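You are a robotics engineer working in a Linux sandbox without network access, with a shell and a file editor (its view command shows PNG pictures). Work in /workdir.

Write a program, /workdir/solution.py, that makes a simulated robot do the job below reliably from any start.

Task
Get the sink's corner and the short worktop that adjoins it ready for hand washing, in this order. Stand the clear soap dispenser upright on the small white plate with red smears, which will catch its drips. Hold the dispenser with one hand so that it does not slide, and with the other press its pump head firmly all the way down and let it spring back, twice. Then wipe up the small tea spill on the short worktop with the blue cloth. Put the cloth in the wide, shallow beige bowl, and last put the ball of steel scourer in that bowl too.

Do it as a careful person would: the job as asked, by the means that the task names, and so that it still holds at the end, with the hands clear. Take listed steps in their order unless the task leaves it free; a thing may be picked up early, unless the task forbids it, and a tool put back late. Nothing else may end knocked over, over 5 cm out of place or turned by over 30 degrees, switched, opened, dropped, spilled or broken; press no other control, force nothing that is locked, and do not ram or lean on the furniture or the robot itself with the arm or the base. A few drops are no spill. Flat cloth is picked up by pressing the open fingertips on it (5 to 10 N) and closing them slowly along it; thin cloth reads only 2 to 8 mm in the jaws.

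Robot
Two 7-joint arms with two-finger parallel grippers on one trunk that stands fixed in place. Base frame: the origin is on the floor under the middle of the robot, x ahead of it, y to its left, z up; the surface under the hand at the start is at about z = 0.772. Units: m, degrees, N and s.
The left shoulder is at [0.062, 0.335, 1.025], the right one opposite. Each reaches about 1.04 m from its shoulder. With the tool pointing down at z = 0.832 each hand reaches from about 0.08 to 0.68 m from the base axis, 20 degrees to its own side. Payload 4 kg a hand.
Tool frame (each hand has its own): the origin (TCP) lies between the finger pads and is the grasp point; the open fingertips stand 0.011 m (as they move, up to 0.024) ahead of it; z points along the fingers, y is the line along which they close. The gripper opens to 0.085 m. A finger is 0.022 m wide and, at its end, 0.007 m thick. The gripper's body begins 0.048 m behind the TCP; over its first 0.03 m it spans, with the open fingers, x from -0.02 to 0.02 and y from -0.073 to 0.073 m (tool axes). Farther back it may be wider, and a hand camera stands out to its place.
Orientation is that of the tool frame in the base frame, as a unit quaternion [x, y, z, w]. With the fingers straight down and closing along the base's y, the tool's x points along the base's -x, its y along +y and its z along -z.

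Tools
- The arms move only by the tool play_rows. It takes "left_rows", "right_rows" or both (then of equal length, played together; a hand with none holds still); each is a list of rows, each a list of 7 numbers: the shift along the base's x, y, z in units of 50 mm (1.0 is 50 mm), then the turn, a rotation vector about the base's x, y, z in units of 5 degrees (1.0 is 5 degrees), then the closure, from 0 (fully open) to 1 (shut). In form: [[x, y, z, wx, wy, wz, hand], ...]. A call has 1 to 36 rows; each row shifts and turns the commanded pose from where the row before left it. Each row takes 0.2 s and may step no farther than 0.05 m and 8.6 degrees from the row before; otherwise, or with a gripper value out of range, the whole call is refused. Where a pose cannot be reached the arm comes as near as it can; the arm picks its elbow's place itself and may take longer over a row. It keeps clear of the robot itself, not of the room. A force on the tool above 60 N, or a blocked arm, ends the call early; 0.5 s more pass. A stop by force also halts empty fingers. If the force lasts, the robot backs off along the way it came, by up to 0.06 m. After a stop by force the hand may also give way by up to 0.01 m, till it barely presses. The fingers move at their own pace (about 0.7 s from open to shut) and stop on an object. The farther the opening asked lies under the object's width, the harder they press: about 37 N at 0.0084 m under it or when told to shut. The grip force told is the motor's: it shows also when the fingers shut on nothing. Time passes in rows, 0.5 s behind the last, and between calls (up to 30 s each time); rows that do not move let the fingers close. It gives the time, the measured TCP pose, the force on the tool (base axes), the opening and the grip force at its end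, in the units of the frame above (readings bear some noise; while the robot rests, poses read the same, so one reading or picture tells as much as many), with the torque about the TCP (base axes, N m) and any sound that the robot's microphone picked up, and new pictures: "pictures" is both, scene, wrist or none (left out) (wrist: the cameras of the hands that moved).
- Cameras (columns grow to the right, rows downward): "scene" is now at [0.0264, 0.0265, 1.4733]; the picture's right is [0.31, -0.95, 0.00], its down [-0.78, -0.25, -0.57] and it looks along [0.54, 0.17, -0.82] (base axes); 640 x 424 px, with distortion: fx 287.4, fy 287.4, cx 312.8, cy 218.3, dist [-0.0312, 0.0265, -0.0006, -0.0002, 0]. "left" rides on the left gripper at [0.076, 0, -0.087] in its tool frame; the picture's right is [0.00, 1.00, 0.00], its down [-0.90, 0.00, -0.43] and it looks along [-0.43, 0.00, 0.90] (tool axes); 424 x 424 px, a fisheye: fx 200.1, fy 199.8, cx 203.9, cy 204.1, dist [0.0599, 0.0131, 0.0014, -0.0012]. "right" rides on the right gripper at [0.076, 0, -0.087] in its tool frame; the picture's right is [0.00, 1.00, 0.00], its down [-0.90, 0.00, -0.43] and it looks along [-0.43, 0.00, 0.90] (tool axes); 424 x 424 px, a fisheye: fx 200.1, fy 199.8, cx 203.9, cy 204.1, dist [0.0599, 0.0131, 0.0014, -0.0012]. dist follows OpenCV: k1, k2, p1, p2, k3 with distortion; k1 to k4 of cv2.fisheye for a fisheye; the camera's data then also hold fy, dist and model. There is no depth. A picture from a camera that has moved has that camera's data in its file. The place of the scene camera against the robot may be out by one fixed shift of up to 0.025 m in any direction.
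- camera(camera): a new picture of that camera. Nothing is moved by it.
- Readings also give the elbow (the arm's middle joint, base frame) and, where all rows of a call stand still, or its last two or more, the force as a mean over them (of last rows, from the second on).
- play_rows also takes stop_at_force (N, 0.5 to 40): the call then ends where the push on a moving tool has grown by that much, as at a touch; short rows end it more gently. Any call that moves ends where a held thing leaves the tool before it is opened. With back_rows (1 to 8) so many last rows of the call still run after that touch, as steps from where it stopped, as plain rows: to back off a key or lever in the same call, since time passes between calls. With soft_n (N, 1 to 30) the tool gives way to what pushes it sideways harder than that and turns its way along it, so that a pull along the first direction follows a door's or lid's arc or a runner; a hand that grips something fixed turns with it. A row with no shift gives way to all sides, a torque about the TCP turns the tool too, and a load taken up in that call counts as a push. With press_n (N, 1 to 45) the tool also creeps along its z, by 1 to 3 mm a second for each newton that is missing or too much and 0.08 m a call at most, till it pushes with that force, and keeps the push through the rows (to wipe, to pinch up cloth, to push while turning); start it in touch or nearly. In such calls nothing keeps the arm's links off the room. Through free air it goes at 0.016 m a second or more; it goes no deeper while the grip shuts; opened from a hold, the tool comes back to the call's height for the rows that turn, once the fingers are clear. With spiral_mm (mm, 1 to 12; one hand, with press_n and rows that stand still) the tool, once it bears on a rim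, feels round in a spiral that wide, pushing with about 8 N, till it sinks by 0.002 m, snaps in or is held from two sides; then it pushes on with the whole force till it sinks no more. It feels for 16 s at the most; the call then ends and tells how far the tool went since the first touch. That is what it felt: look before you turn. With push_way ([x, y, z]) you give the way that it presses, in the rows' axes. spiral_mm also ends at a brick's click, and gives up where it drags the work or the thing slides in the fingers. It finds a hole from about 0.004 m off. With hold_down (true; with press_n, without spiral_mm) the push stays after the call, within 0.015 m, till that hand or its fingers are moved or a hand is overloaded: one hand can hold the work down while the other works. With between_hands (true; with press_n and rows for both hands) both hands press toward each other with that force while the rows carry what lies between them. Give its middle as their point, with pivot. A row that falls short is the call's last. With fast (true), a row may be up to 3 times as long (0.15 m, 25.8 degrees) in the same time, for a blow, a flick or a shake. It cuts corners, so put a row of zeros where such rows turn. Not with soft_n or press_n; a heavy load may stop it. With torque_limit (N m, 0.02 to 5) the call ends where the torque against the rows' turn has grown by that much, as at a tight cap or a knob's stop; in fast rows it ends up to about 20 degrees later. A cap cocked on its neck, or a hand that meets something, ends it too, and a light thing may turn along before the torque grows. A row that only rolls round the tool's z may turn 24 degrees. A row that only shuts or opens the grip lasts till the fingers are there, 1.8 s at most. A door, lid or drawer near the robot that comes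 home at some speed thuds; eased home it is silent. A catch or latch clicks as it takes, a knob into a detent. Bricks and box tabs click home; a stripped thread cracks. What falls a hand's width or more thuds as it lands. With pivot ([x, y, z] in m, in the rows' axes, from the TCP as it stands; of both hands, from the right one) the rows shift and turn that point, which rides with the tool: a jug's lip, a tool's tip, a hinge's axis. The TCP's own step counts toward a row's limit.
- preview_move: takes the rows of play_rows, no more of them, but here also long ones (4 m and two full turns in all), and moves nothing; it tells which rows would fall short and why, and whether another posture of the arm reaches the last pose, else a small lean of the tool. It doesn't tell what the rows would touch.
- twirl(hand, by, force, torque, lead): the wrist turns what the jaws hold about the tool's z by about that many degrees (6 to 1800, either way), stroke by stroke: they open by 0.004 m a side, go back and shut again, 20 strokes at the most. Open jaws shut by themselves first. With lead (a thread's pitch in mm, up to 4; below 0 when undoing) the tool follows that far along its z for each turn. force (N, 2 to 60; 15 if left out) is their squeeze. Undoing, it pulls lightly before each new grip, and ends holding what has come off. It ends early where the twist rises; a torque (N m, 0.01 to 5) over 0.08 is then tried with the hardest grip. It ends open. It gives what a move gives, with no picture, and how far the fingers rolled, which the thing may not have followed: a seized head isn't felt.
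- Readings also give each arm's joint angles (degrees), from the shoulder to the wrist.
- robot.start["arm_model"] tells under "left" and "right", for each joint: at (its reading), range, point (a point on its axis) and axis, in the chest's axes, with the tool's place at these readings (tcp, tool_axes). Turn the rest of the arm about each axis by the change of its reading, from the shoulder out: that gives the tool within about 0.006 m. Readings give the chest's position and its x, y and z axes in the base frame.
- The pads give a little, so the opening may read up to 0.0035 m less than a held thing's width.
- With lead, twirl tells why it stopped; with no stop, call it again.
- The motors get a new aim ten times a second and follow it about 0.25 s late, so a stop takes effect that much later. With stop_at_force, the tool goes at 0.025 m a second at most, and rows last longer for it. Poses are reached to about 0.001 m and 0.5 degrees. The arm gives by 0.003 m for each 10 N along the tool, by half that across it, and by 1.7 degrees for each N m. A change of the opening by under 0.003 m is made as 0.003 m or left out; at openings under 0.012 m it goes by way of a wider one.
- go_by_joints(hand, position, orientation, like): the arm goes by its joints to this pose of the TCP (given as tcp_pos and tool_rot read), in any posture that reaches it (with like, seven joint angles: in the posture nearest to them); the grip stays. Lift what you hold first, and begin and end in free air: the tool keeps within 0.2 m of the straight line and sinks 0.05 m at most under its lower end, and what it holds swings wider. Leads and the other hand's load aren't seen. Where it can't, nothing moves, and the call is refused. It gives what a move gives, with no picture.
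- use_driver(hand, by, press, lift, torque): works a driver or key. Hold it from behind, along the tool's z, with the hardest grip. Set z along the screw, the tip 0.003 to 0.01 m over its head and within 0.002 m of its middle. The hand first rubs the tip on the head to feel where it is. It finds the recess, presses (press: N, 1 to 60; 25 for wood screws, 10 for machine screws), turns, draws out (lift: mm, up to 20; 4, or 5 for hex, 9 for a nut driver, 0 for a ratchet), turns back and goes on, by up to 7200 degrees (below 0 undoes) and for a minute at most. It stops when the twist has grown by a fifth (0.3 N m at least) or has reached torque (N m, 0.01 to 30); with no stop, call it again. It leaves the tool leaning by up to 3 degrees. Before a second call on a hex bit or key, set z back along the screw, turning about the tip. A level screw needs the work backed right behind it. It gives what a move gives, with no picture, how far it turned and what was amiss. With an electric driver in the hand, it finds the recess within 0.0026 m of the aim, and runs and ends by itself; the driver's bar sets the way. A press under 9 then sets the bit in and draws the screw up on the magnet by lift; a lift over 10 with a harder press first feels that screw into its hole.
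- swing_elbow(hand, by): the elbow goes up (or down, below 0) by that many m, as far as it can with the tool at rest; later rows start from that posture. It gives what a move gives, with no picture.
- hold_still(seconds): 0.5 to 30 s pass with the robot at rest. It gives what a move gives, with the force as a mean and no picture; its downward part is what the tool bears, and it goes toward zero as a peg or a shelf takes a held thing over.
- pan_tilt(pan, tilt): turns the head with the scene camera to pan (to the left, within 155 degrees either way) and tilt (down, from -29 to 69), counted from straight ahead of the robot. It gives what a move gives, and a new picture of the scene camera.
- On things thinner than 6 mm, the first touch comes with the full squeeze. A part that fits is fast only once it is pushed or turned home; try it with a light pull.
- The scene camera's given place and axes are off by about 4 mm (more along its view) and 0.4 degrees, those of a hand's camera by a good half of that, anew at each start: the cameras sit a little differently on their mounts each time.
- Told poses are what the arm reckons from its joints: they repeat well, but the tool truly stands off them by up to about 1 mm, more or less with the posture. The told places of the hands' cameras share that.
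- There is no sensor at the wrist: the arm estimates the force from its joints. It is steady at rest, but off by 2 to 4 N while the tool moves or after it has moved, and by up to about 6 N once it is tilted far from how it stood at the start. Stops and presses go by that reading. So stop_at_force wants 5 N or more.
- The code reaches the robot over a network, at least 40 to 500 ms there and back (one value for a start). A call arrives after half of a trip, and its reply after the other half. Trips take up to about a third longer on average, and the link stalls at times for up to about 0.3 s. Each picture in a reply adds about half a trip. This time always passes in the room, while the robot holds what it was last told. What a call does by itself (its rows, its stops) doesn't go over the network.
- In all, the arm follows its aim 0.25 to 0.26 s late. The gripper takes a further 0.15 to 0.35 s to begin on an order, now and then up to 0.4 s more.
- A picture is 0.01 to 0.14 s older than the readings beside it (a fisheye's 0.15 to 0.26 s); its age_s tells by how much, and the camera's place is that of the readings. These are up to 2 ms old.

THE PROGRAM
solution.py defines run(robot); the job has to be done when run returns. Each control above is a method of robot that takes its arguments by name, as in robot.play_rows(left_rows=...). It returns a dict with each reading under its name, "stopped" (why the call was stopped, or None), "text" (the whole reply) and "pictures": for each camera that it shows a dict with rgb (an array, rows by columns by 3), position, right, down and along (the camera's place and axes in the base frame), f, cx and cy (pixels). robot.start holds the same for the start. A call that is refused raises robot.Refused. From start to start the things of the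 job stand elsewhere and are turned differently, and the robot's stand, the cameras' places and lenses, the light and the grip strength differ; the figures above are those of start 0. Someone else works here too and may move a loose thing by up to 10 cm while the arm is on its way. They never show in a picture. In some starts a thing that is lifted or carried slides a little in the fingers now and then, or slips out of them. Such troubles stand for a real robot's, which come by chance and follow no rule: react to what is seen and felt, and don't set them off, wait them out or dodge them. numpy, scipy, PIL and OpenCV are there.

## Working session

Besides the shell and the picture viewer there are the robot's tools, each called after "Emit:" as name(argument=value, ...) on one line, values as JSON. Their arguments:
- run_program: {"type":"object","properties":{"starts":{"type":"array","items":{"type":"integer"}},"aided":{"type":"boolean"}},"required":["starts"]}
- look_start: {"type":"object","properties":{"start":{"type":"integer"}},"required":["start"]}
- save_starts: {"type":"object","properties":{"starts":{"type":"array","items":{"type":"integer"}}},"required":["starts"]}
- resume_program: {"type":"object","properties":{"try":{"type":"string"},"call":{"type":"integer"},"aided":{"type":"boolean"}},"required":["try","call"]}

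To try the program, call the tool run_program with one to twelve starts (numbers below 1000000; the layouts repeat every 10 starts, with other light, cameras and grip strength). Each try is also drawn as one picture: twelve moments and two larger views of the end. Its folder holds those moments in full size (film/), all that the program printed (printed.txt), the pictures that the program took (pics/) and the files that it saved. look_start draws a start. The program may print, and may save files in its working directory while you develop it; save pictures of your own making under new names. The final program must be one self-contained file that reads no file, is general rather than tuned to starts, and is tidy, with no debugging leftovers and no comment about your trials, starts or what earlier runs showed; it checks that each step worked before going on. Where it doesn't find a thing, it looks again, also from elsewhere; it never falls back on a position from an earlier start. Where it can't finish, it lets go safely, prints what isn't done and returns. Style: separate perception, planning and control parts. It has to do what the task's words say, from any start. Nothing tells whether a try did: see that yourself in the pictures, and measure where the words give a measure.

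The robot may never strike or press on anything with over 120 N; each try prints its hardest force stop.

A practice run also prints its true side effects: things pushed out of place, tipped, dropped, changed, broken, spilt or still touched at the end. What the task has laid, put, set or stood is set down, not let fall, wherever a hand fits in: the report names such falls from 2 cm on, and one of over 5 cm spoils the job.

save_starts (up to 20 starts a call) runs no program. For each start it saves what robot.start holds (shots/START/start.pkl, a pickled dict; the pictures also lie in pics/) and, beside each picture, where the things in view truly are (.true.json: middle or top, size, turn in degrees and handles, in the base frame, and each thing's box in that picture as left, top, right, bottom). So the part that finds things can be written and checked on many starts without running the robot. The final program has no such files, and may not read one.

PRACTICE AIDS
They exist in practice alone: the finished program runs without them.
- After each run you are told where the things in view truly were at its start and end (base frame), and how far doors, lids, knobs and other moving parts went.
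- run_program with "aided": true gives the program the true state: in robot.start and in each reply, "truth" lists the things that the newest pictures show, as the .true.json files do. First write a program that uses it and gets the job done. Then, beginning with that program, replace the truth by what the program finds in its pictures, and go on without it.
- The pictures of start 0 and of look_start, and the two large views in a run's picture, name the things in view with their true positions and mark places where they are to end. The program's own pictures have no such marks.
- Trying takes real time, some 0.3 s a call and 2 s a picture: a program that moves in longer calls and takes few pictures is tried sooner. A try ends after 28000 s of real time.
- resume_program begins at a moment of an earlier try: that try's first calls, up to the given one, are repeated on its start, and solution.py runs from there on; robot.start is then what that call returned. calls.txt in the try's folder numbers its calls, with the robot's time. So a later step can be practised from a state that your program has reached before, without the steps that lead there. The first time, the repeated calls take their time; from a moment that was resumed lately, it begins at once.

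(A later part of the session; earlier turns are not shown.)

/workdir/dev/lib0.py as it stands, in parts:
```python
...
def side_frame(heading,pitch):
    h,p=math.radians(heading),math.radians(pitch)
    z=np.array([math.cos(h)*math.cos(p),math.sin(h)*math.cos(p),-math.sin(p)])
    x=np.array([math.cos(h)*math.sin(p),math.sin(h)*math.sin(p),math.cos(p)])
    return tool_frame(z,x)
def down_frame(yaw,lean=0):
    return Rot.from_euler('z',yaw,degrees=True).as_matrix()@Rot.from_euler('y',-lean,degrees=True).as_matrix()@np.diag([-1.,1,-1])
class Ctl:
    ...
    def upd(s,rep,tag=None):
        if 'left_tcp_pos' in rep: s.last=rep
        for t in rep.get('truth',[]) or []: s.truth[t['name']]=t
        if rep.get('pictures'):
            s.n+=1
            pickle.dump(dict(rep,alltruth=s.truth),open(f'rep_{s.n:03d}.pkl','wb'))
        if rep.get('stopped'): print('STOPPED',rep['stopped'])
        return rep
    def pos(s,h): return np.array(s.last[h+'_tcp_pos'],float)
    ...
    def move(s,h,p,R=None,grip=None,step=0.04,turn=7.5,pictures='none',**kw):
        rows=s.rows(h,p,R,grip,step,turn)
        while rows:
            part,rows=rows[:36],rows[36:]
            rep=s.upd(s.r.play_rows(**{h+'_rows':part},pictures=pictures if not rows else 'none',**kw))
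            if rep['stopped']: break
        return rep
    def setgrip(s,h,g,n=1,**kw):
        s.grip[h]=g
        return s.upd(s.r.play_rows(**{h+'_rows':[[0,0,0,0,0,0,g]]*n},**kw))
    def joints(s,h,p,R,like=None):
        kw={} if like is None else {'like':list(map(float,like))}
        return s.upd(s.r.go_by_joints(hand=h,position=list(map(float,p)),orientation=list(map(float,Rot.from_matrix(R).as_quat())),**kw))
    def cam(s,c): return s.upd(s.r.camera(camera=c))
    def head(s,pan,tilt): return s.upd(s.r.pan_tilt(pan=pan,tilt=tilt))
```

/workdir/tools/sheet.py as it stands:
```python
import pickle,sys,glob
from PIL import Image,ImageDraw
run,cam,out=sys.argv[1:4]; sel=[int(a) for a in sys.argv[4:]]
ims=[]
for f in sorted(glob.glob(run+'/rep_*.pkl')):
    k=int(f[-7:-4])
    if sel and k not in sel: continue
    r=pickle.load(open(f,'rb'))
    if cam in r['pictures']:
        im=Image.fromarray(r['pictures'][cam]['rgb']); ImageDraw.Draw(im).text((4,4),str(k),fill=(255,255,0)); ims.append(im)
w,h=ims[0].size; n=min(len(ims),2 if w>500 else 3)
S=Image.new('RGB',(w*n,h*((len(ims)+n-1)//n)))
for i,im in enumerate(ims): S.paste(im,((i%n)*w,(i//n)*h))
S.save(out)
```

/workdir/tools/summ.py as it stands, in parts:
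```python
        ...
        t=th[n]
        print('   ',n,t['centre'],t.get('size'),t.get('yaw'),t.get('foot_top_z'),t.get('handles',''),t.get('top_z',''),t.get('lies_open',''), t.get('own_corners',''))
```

View /workdir/view/a.png

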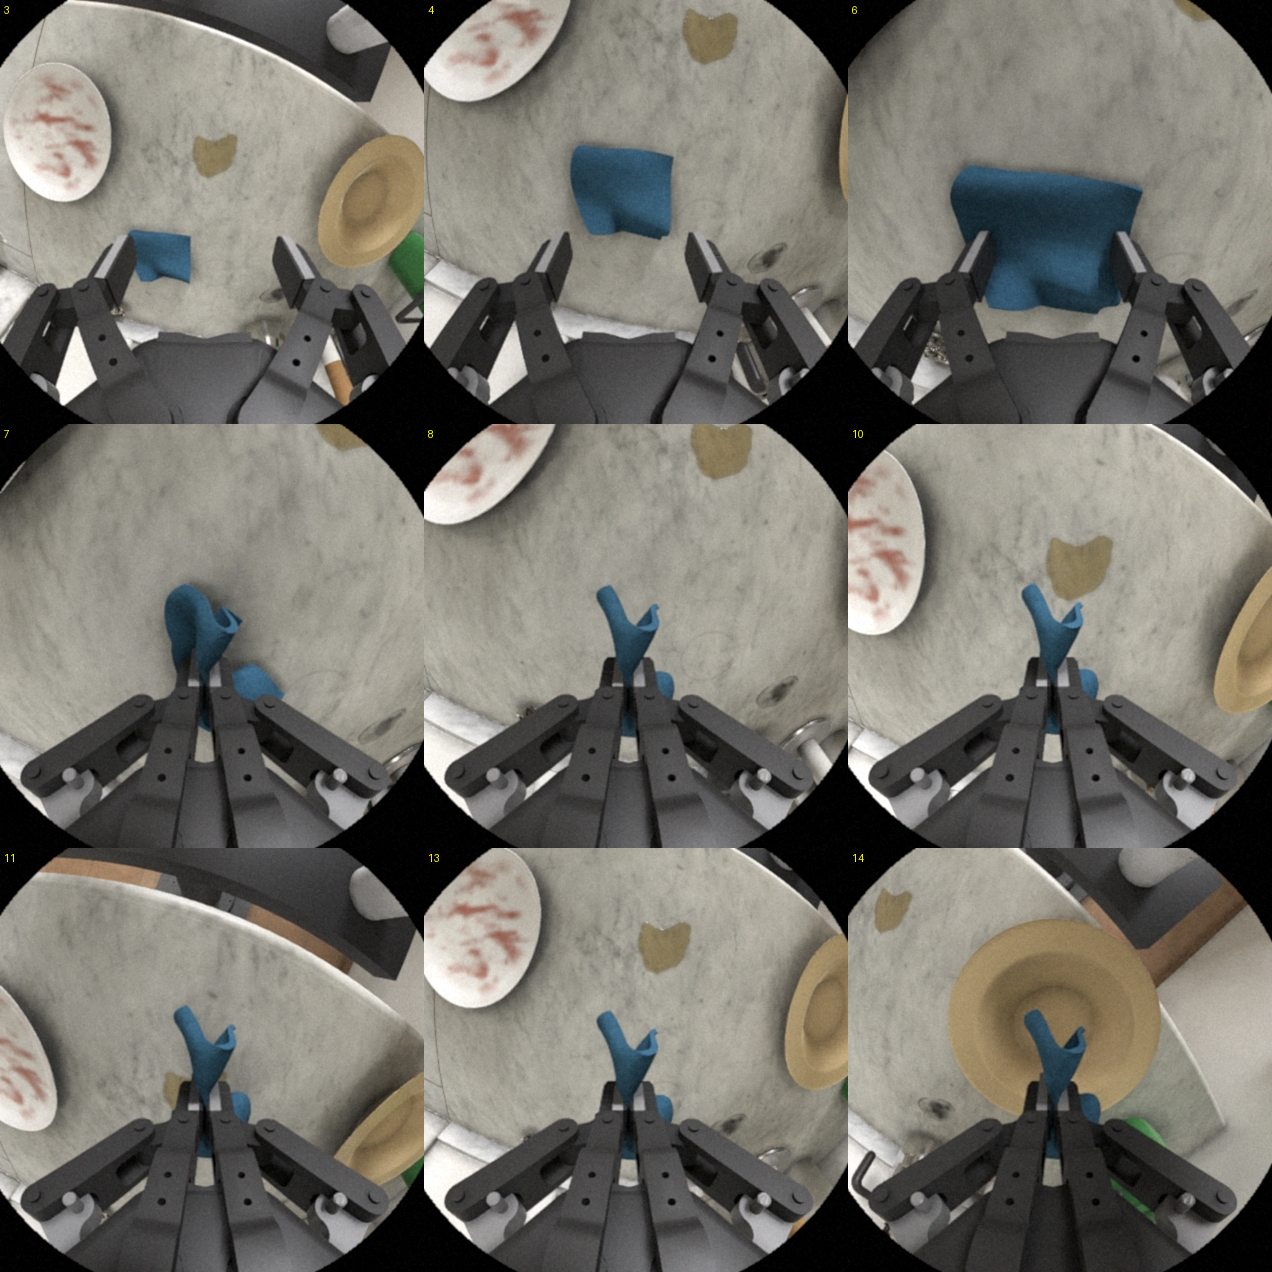

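View /workdir/view/b.png

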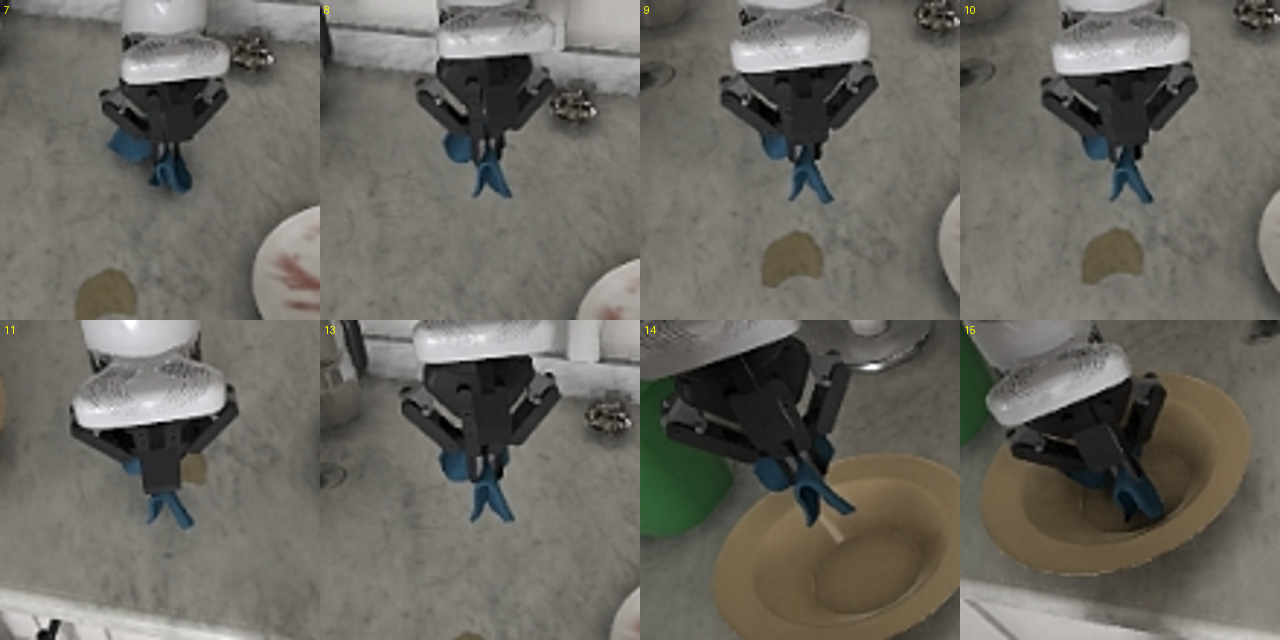

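View /workdir/view/c.png

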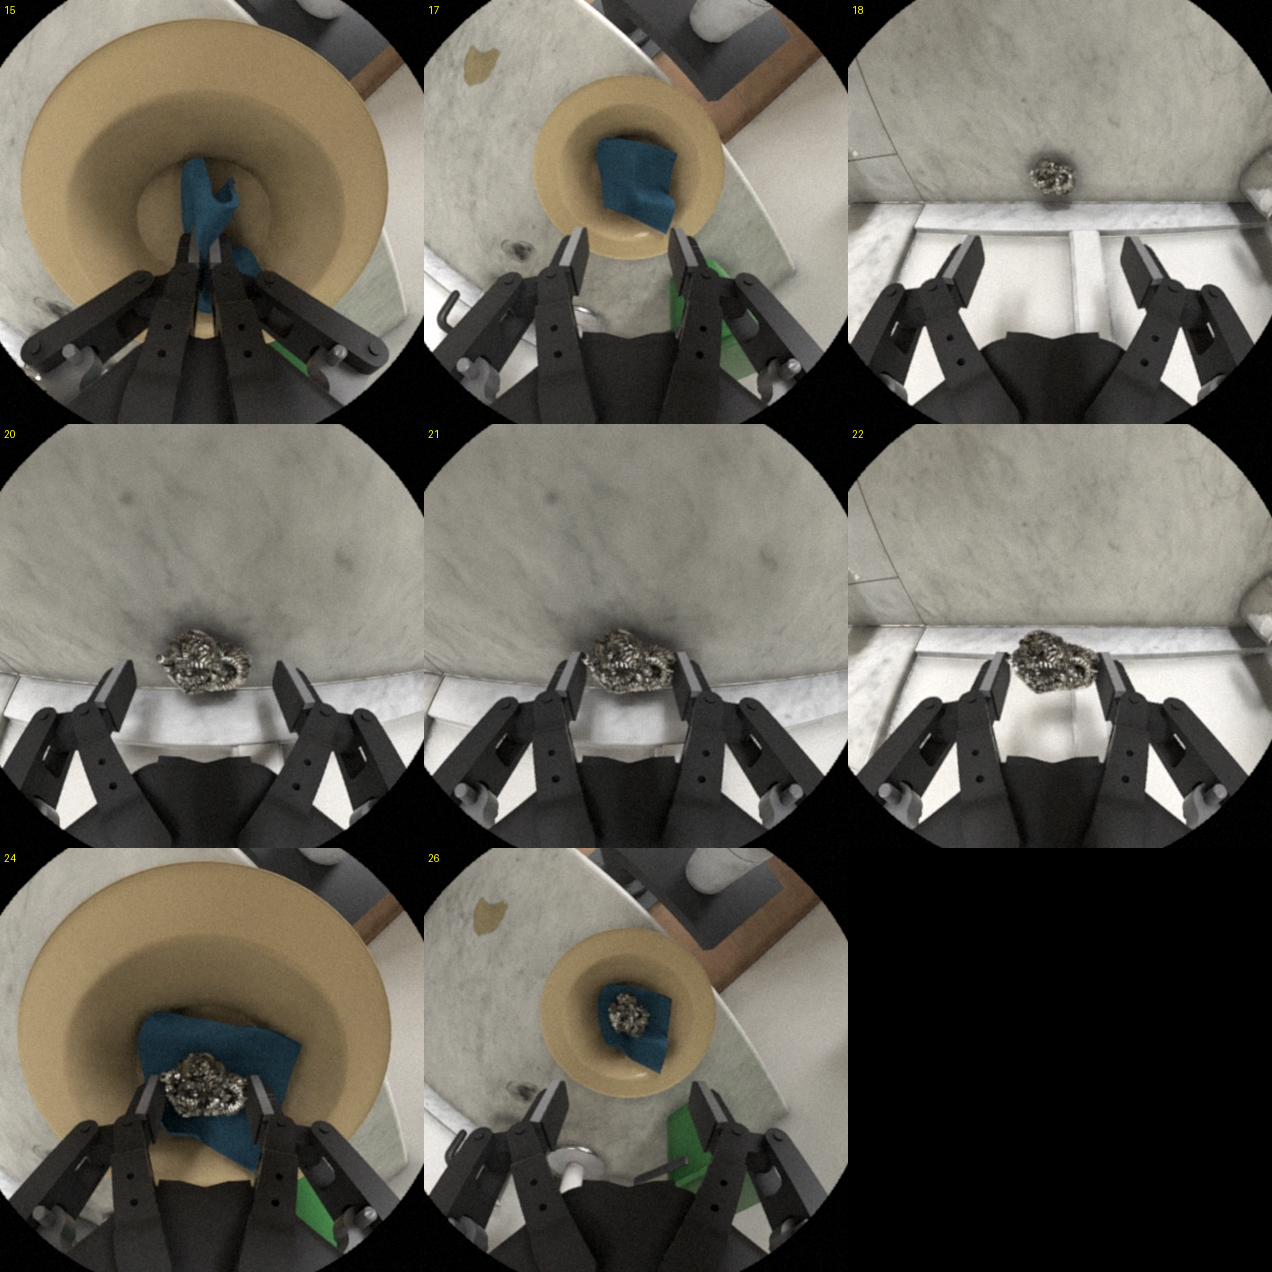

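```bash
cd /workdir; cat > dev/e5.py <<'E'
def run(robot):
    c=Ctl(robot)
    def tr(tag,n='blue scouring cloth',h='left'):
        t=c.truth[n]; l=c.last
        print(tag,c.n,l['t'],l[h+'_tcp_pos'],l[h+'_width'],l[h+'_contact_force'],'|',t['centre'],t.get('top_z'),t.get('lies_open'),(np.array(t.get('own_corners'))-l[h+'_tcp_pos']).round(3).tolist())
    c.head(10,52)
    cl=np.array(c.truth['blue scouring cloth']['centre'])
    pl=np.array(c.truth['side plate']['centre'])
    sp=np.array([pl[0]-0.045,pl[1]+0.225,0.9])
    R=down_frame(18)
    g0=0.47
    c.move('left',[cl[0]-0.005,cl[1]+0.003,1.02],R,grip=g0,pictures='wrist'); tr('above')
    c.move('left',[cl[0]-0.005,cl[1]+0.003,0.93],R,pictures='wrist',step=0.02); tr('near')
    rows=[[0,0,0,0,0,0,g0]]*7+[[0,0,0,0,0,0,float(g)] for g in np.linspace(g0,1,10)]+[[0,0,0,0,0,0,1]]*2
    c.grip['left']=1.0
    c.upd(robot.play_rows(left_rows=rows,press_n=7,pictures='both')); tr('pinch')
    c.move('left',[cl[0]-0.005,cl[1],1.0],R,step=0.015,pictures='both'); tr('lift')
    for k,(a,b) in enumerate([((0.06,0),(-0.06,0)),((0,0.06),(0,-0.06)),((0.06,0.02),(-0.06,0.02)),((0.06,-0.02),(-0.06,-0.02))]):
        c.move('left',[sp[0]+a[0],sp[1]+a[1],0.98],R,step=0.03); 
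        c.move('left',[sp[0]+a[0],sp[1]+a[1],0.932],R,step=0.01,pictures='wrist'); tr('down')
        rows=[[0,0,0,0,0,0,1]]*5+[[(b[0]-a[0])/12/0.05,(b[1]-a[1])/12/0.05,0,0,0,0,1]]*12
        c.upd(robot.play_rows(left_rows=rows,press_n=7,pictures='both')); tr('wipe')
        p=c.pos('left')
        c.move('left',[p[0],p[1],0.98],R,step=0.02)
        c.move('left',[sp[0]+0.1,sp[1]+0.03,1.0],R,step=0.03,pictures='both'); tr('look')
    print(' '*1500)
E
cat dev/lib0.py dev/e5.py > solution.py
```

```text
(no output)
```

Emit:
run_program(starts=[2], aided=true)

```text
start 2: the program ran to its end; ended at 59 s after 25 calls; force stops 0; side effects: blue cloth is still touched; picture: runs/006_start2/film.png
truly, at the start (base frame, m): clear soap dispenser middle [0.658, -0.276, 0.972], turned 113.0 degrees; side plate middle [0.447, -0.08, 0.91], turned -90.0 degrees; soap pump middle [0.663, -0.27, 1.056], slid to -0.0 (shut 0.0, open 0.009); blue scouring cloth middle [0.594, 0.129, 0.912], its own corners [[0.539, 0.162, 0.901], [0.561, 0.072, 0.901], [0.639, 0.106, 0.931], [0.639, 0.192, 0.901]], 94% lying open; pasta bowl middle [0.374, 0.413, 0.922], turned -46.0 degrees; steel scourer middle [0.775, 0.059, 0.912], turned -130.0 degrees; cold tap middle [0.705, -0.764, 1.154], turned to 0.0 degrees (shut 0.0, open 90.0)
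truly, at the end (base frame, m): clear soap dispenser middle [0.658, -0.276, 0.972], turned 113.0 degrees; side plate middle [0.447, -0.08, 0.91], turned -90.0 degrees; soap pump middle [0.663, -0.27, 1.056], slid to -0.0 (shut 0.0, open 0.009); blue scouring cloth middle [0.504, 0.178, 0.971], its own corners [[0.46, 0.19, 0.959], [0.457, 0.153, 0.952], [0.543, 0.153, 0.959], [0.544, 0.235, 0.965]], 49% lying open; pasta bowl middle [0.374, 0.413, 0.922], turned -46.0 degrees; steel scourer middle [0.775, 0.059, 0.912], turned -130.0 degrees; coffee pot middle [0.74, 0.39, 1.0], turned -120.0 degrees; hot tap middle [0.705, -0.623, 1.15], turned to 0.0 degrees (shut 0.0, open 90.0); cold tap middle [0.705, -0.764, 1.154], turned to 0.0 degrees (shut 0.0, open 90.0)
truly, parts that move: soap pump slides from 0 (shut) to 9 (open) mm: -0 at the start, -0 to -0 on the way, -0 at the end; cold tap turns from 0 (shut) to 90 (open) degrees: 0 at the start, 0 to 0 on the way, 0 at the end; hot tap turns from 0 (shut) to 90 (open) degrees: 0 at the start, 0 to 0 on the way, 0 at the end; right pan cupboard door turns from 0 (shut) to 108 (open) degrees: 0 at the start, 0 to 0 on the way, 0 at the end
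068, -0.018]]
wipe 14 44.9 [0.3446, 0.1648, 0.9254] 0.0063 [0.8, 0.4, 6.3] | [0.345, 0.167, 0.907] 0.926 0.69 [[-0.044, 0.02, -0.023], [-0.045, -0.039, -0.025], [0.048, -0.018, -0.017], [0.022, 0.068, -0.008]]
look 15 48.1 [0.5025, 0.1755, 0.9985] 0.0063 [-0.8, -1.0, -0.7] | [0.504, 0.179, 0.97] 0.995 0.48 [[-0.043, 0.016, -0.04], [-0.045, -0.022, -0.048], [0.041, -0.021, -0.041], [0.042, 0.06, -0.036]]
down 16 51.1 [0.4619, 0.1256, 0.9318] 0.0063 [-1.1, 2.1, 1.7] | [0.462, 0.128, 0.91] 0.934 0.68 [[-0.046, 0.014, -0.03], [-0.049, -0.03, -0.032], [0.046, -0.021, -0.024], [0.027, 0.068, -0.019]]
wipe 17 55.2 [0.3432, 0.1252, 0.9255] 0.0063 [2.1, -0.5, 5.6] | [0.344, 0.127, 0.907] 0.925 0.69 [[-0.042, 0.022, -0.023], [-0.042, -0.041, -0.025], [0.05, -0.015, -0.018], [0.021, 0.068, -0.006]]
look 18 58.6 [0.5022, 0.1746, 0.9996] 0.0063 [-2.2, -0.4, -1.3] | [0.503, 0.178, 0.971] 0.996 0.49 [[-0.042, 0.015, -0.041], [-0.045, -0.023, -0.048], [0.041, -0.022, -0.041], [0.042, 0.061, -0.035]]
```

```bash
cd /workdir; cut -c1-110 runs/006_start2/printed.txt | head -16; python3 tools/sheet.py runs/006_start2 left view/a.png 5 6 7 8 9 11 12 15 18
```

```text
above 3 3.6 [0.5886, 0.1326, 1.0194] 0.0453 [-0.2, 0.6, 2.6] | [0.594, 0.129, 0.912] 0.931 0.94 [[-0.05, 0.029
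near 4 5.3 [0.5893, 0.1315, 0.9296] 0.0453 [-0.7, -0.8, 0.8] | [0.594, 0.128, 0.907] 0.928 0.98 [[-0.053, 0.02
pinch 5 15.0 [0.5896, 0.1318, 0.9255] 0.0063 [0.7, 2.5, 7.4] | [0.59, 0.133, 0.907] 0.926 0.7 [[-0.047, 0.012,
lift 6 16.8 [0.5881, 0.1285, 0.9959] 0.0063 [-0.5, -0.7, -0.4] | [0.589, 0.131, 0.967] 0.993 0.49 [[-0.044, 0.
down 7 20.2 [0.4622, 0.1446, 0.932] 0.0063 [-1.2, -0.4, 1.3] | [0.462, 0.147, 0.911] 0.933 0.7 [[-0.046, 0.016
wipe 8 24.2 [0.3441, 0.1441, 0.9255] 0.0063 [2.7, -1.1, 6.4] | [0.345, 0.146, 0.907] 0.924 0.71 [[-0.041, 0.02
look 9 27.6 [0.5029, 0.1758, 0.9991] 0.0063 [-1.7, 0.5, -0.7] | [0.504, 0.179, 0.97] 0.995 0.48 [[-0.043, 0.01
down 10 30.8 [0.4023, 0.2053, 0.932] 0.0063 [-0.1, -1.2, 0.3] | [0.402, 0.207, 0.91] 0.933 0.69 [[-0.045, 0.01
wipe 11 34.9 [0.4037, 0.0866, 0.9253] 0.0063 [0.6, 3.9, 10.7] | [0.403, 0.089, 0.907] 0.927 0.7 [[-0.045, 0.01
look 12 38.0 [0.5034, 0.175, 1.0005] 0.0063 [-1.2, 1.0, 0.8] | [0.505, 0.178, 0.972] 0.997 0.49 [[-0.043, 0.01
down 13 40.8 [0.4623, 0.1661, 0.9314] 0.0063 [-1.5, -0.3, 1.2] | [0.462, 0.168, 0.91] 0.933 0.68 [[-0.046, 0.0
wipe 14 44.9 [0.3446, 0.1648, 0.9254] 0.0063 [0.8, 0.4, 6.3] | [0.345, 0.167, 0.907] 0.926 0.69 [[-0.044, 0.02
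look 15 48.1 [0.5025, 0.1755, 0.9985] 0.0063 [-0.8, -1.0, -0.7] | [0.504, 0.179, 0.97] 0.995 0.48 [[-0.043, 0.
down 16 51.1 [0.4619, 0.1256, 0.9318] 0.0063 [-1.1, 2.1, 1.7] | [0.462, 0.128, 0.91] 0.934 0.68 [[-0.046, 0.01
wipe 17 55.2 [0.3432, 0.1252, 0.9255] 0.0063 [2.1, -0.5, 5.6] | [0.344, 0.127, 0.907] 0.925 0.69 [[-0.042, 0.0
look 18 58.6 [0.5022, 0.1746, 0.9996] 0.0063 [-2.2, -0.4, -1.3] | [0.503, 0.178, 0.971] 0.996 0.49 [[-0.042, 0
```

View /workdir/view/a.png

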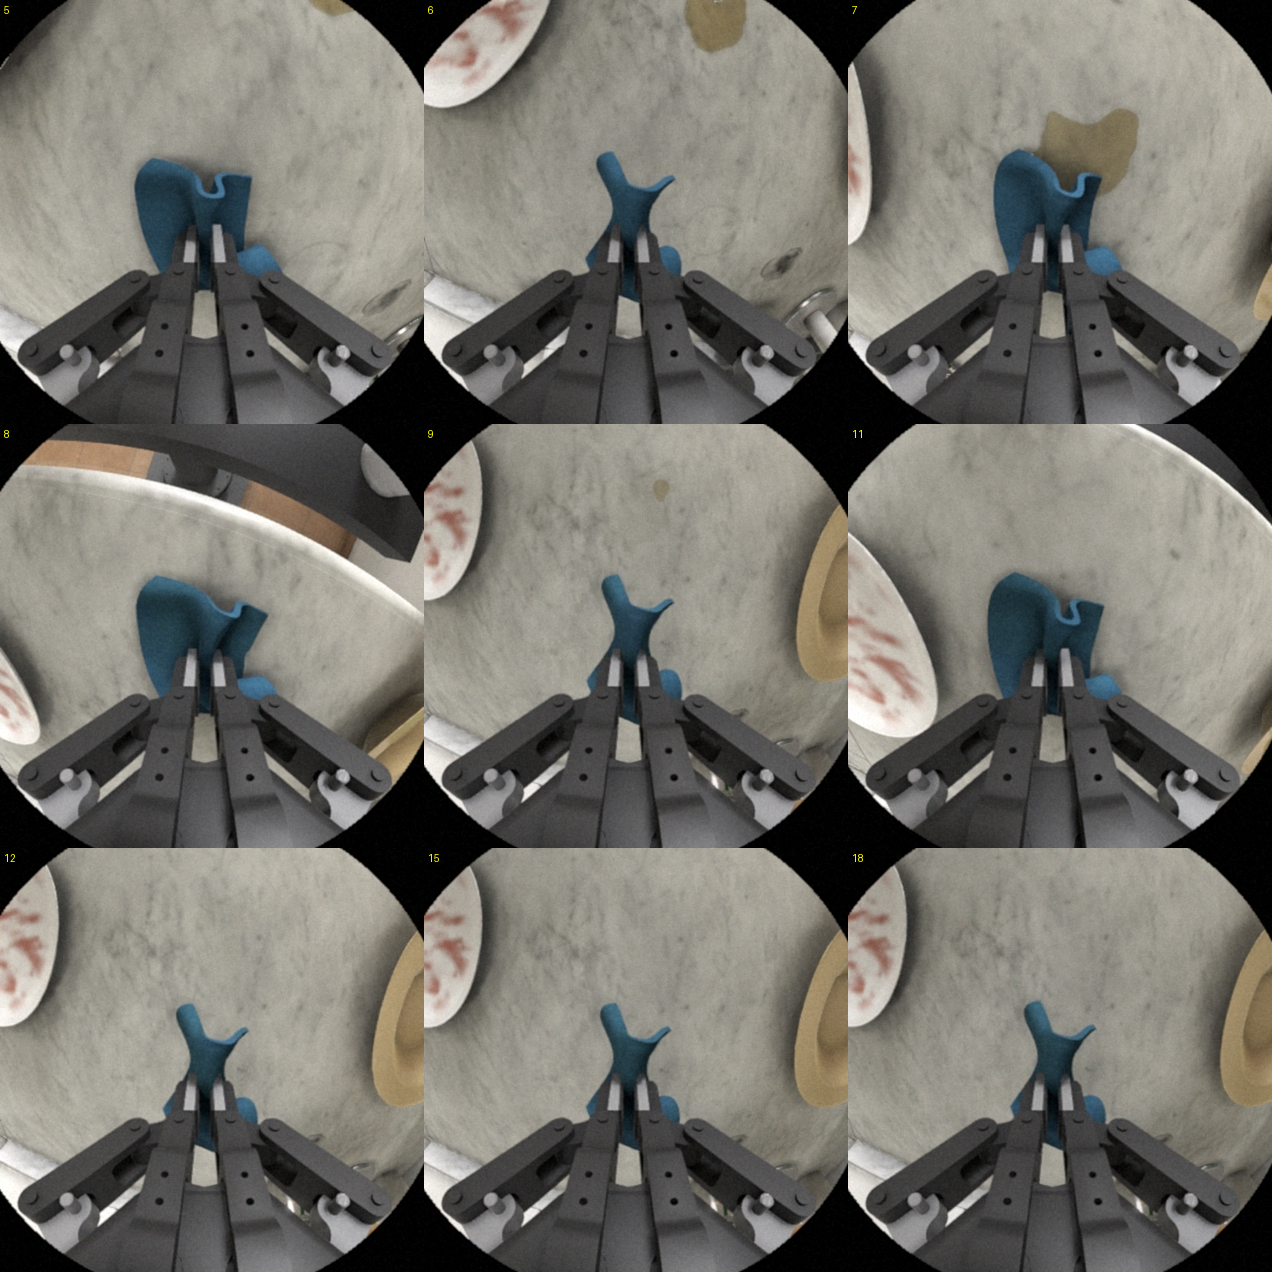

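```bash
cd /workdir; cat > dev/cam.py <<'E'
import numpy as np, cv2, pickle, glob, json, math
class View:
    def __init__(s,pic):
        s.pic=pic; s.rgb=np.asarray(pic['rgb']); s.o=np.array(pic['position'],float)
        s.A=np.array([pic['right'],pic['down'],pic['along']],float)
        s.f=np.array([pic['f'],pic.get('fy',pic['f'])]); s.c=np.array([pic['cx'],pic['cy']]); s.k=np.array(pic['dist'],float); s.fish=pic['model']=='fisheye'
    def project(s,P):
        q=(np.asarray(P,float)-s.o)@s.A.T; k=s.k
        if s.fish:
            r=np.hypot(q[...,0],q[...,1])+1e-12; t=np.arctan2(r,q[...,2]); t2=t*t
            xy=q[...,:2]*(t*(1+t2*(k[0]+t2*(k[1]+t2*(k[2]+t2*k[3]))))/r)[...,None]
        else:
            z=np.maximum(q[...,2],1e-3); x=q[...,0]/z; y=q[...,1]/z; r2=x*x+y*y; d=1+r2*(k[0]+r2*(k[1]+r2*k[4]))
            xy=np.stack([x*d+2*k[2]*x*y+k[3]*(r2+2*x*x),y*d+k[2]*(r2+2*y*y)+2*k[3]*x*y],-1)
        return xy*s.f+s.c
    def rays(s,uv):
        uv=np.asarray(uv,float).reshape(-1,1,2); K=np.array([[s.f[0],0,s.c[0]],[0,s.f[1],s.c[1]],[0,0,1]])
        xy=(cv2.fisheye.undistortPoints(uv,K,s.k) if s.fish else cv2.undistortPoints(uv,K,s.k)).reshape(-1,2)
        d=np.c_[xy,np.ones(len(xy))]@s.A; return d/np.linalg.norm(d,axis=1)[:,None]
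    def sample(s,P,img=None):
        uv=s.project(P).astype(np.float32)
        return cv2.remap(s.rgb if img is None else img,uv[...,0],uv[...,1],cv2.INTER_CUBIC)
def load(run,k): return pickle.load(open(f'{run}/rep_{k:03d}.pkl','rb'))
E
cat > dev/p1.py <<'E'
exec(open('/workdir/dev/cam.py').read())
ims=[]
for run,k in (('runs/002_start0',10),('runs/002_start0',9),('runs/004_start1',5)):
    r=load(run,k); v=View(r['pictures']['right']); t=r['alltruth']['clear soap dispenser']; c=np.array(t['centre']); z0=t['foot_top_z'][0]
    d=c-v.o; d[2]=0; d/=np.linalg.norm(d); side=np.array([d[1],-d[0],0])
    print(np.linalg.norm((c-v.o)[:2]),v.o[2]-z0)
    S=0.0002
    a,z=np.meshgrid(np.arange(-0.045,0.05,S),np.arange(0.175,-0.02,-S))
    P=np.array([c[0],c[1],z0])+a[...,None]*side+z[...,None]*[0,0,1]
    im=v.sample(P); im=np.clip((im.astype(float)-40)*1.8,0,255).astype(np.uint8)
    for zz in np.arange(0,0.175,0.01):
        y=int((0.175-zz)/S); cv2.line(im,(0,y),(15,y),(255,255,0),1); cv2.putText(im,str(int(round(zz*1000))),(17,y+4),0,0.35,(255,255,0))
        for aa in np.arange(-0.04,0.05,0.01): cv2.circle(im,(int((aa+0.045)/S),y),1,(255,0,0),-1)
    ims.append(im)
cv2.imwrite('view/a.png',np.hstack(ims)[...,::-1])
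# spout and wall
r=load('runs/002_start0',5); v1=View(r['pictures']['scene']); v2=View(load('runs/002_start0',2)['pictures']['scene']); 
v=View(load('runs/002_start0',5)['pictures']['scene'])
X,Y=np.meshgrid(np.arange(1.0,0.1,-0.001),np.arange(0.6,-0.9,-0.001),indexing='ij')
im=v.sample(np.stack([X,Y,0*X+0.9],-1))
for x in np.arange(0.2,1.0,0.1):
    for y in np.arange(-0.8,0.6,0.1): cv2.circle(im,(int((0.6-y)*1000),int((1-x)*1000)),2,(255,0,0),-1)
cv2.imwrite('view/b.png',cv2.resize(im,None,fx=0.8,fy=0.8)[...,::-1])
E
python3 dev/p1.py
```

```text
0.07197117478546533 0.1624
0.12269580269919585 0.17000000000000004
0.06777861019525264 0.15170000000000006
```

View /workdir/view/a.png

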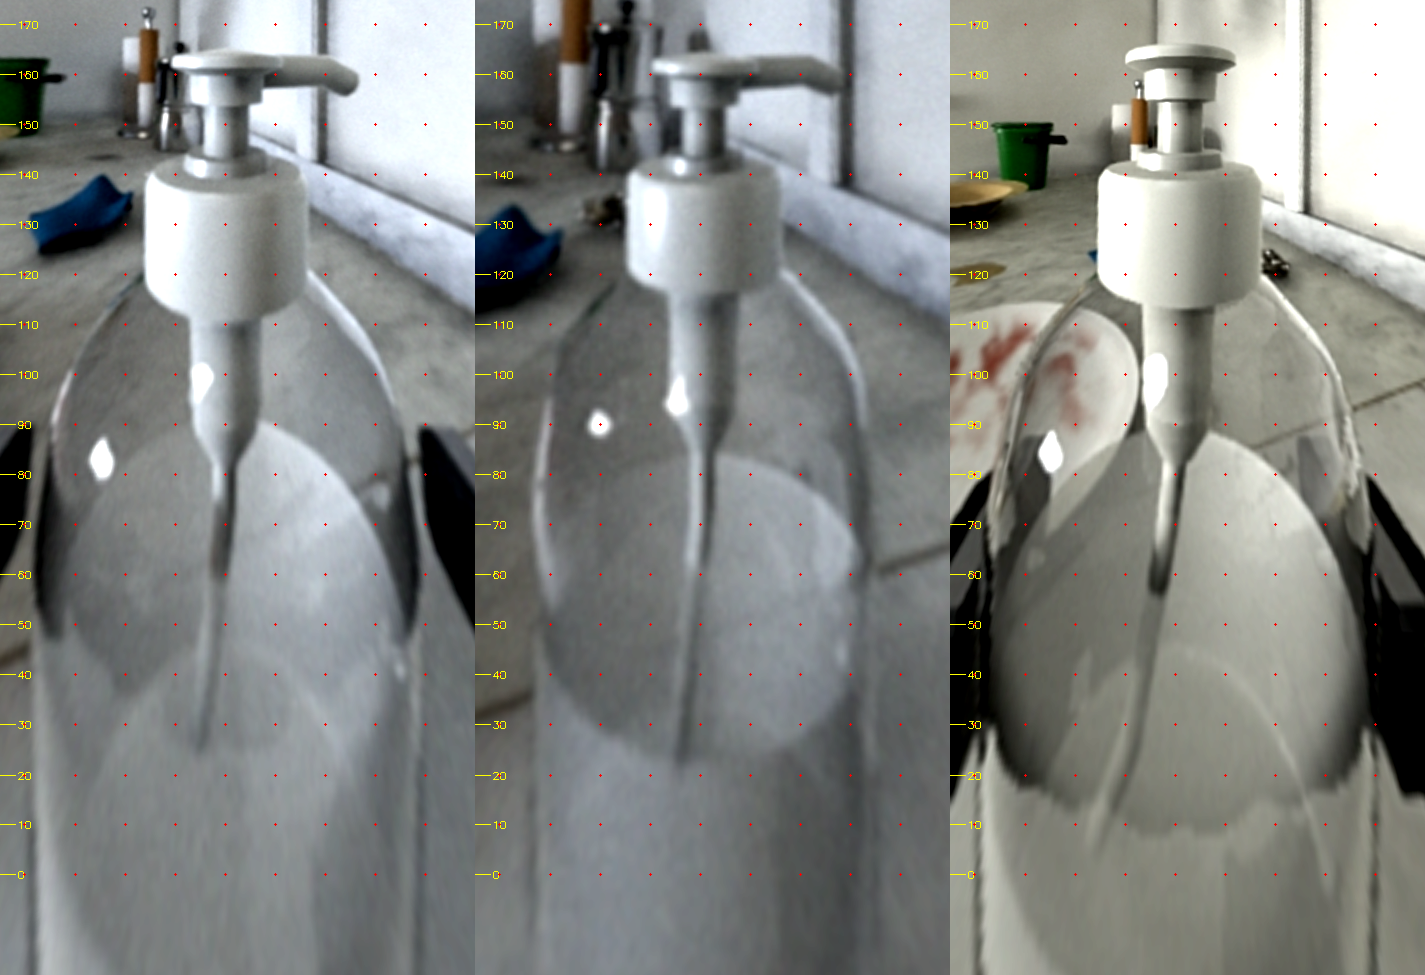

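View /workdir/view/b.png

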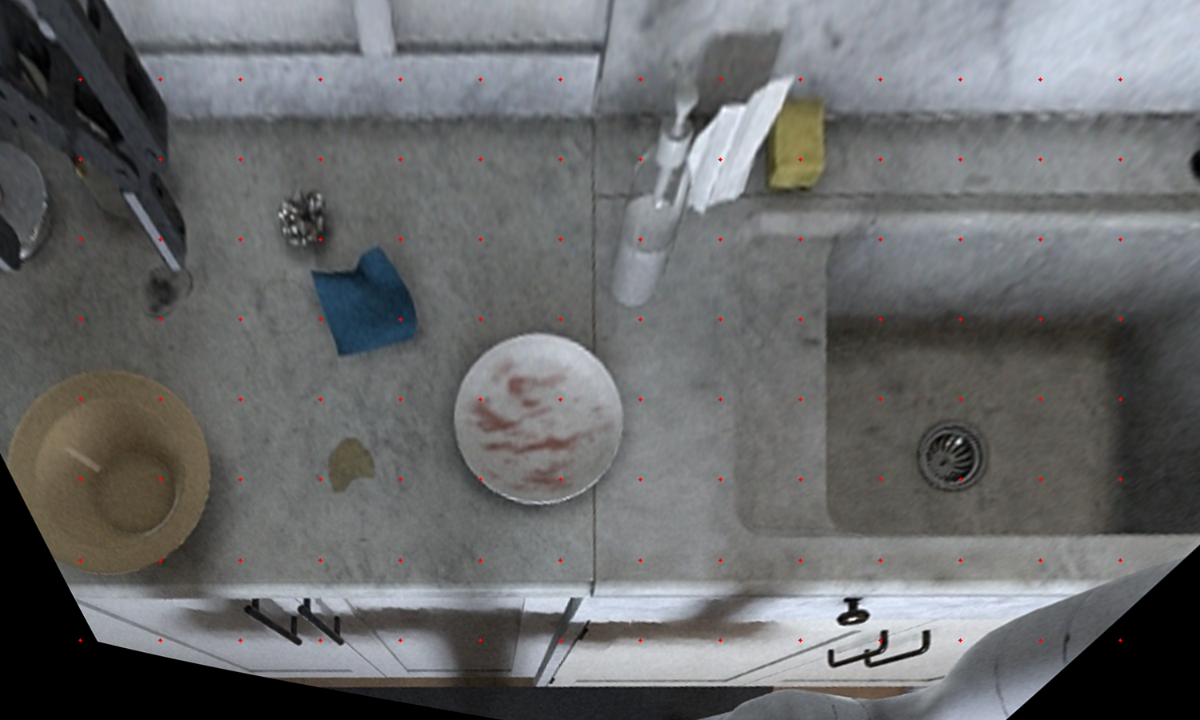

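```bash
cd /workdir; cat > dev/e6.py <<'E'
def run(robot):
    c=Ctl(robot)
    out=[]
    def tr(tag):
        t=c.truth['clear soap dispenser']; l=c.last
        rel=np.array(t['centre'])-l['right_tcp_pos']
        out.append(f"{tag} {(rel*1000).round().astype(int).tolist()} t{t['tilt']} w{l['right_width']}")
    c.head(-10,48)
    d=np.array(c.truth['clear soap dispenser']['centre'])
    R=side_frame(70,10)
    c.joints('right',d-0.13*R[:,2]+[0,0,0.14],R)
    c.move('right',d-0.10*R[:,2],R,pictures='wrist')
    for dz,dp,step in ((0,0,0.04),(-0.01,0.005,0.04),(0,0,0.01),(-0.01,0.005,0.01),(0,0,0.04)):
        d=np.array(c.truth['clear soap dispenser']['centre'])+[0,0,dz]+dp*R[:,2]
        c.move('right',d,R)
        c.setgrip('right',1.0)
        c.move('right',d+[0,0,0.035],R,step=step,pictures='wrist'); tr(f'lift{step}')
        c.move('right',d+[0,-0.05,0.035],R,step=step); c.move('right',d+[0,0,0.035],R,step=step,pictures='wrist'); tr('carry')
        t=c.truth['clear soap dispenser']
        c.move('right',c.pos('right')-[0,0,t['centre'][2]-0.972],R,step=0.01)
        c.setgrip('right',0,pictures='wrist')
    print(' '*1500+'; '.join(out))
E
cat dev/lib0.py dev/e6.py > solution.py
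```

```text
(no output)
```

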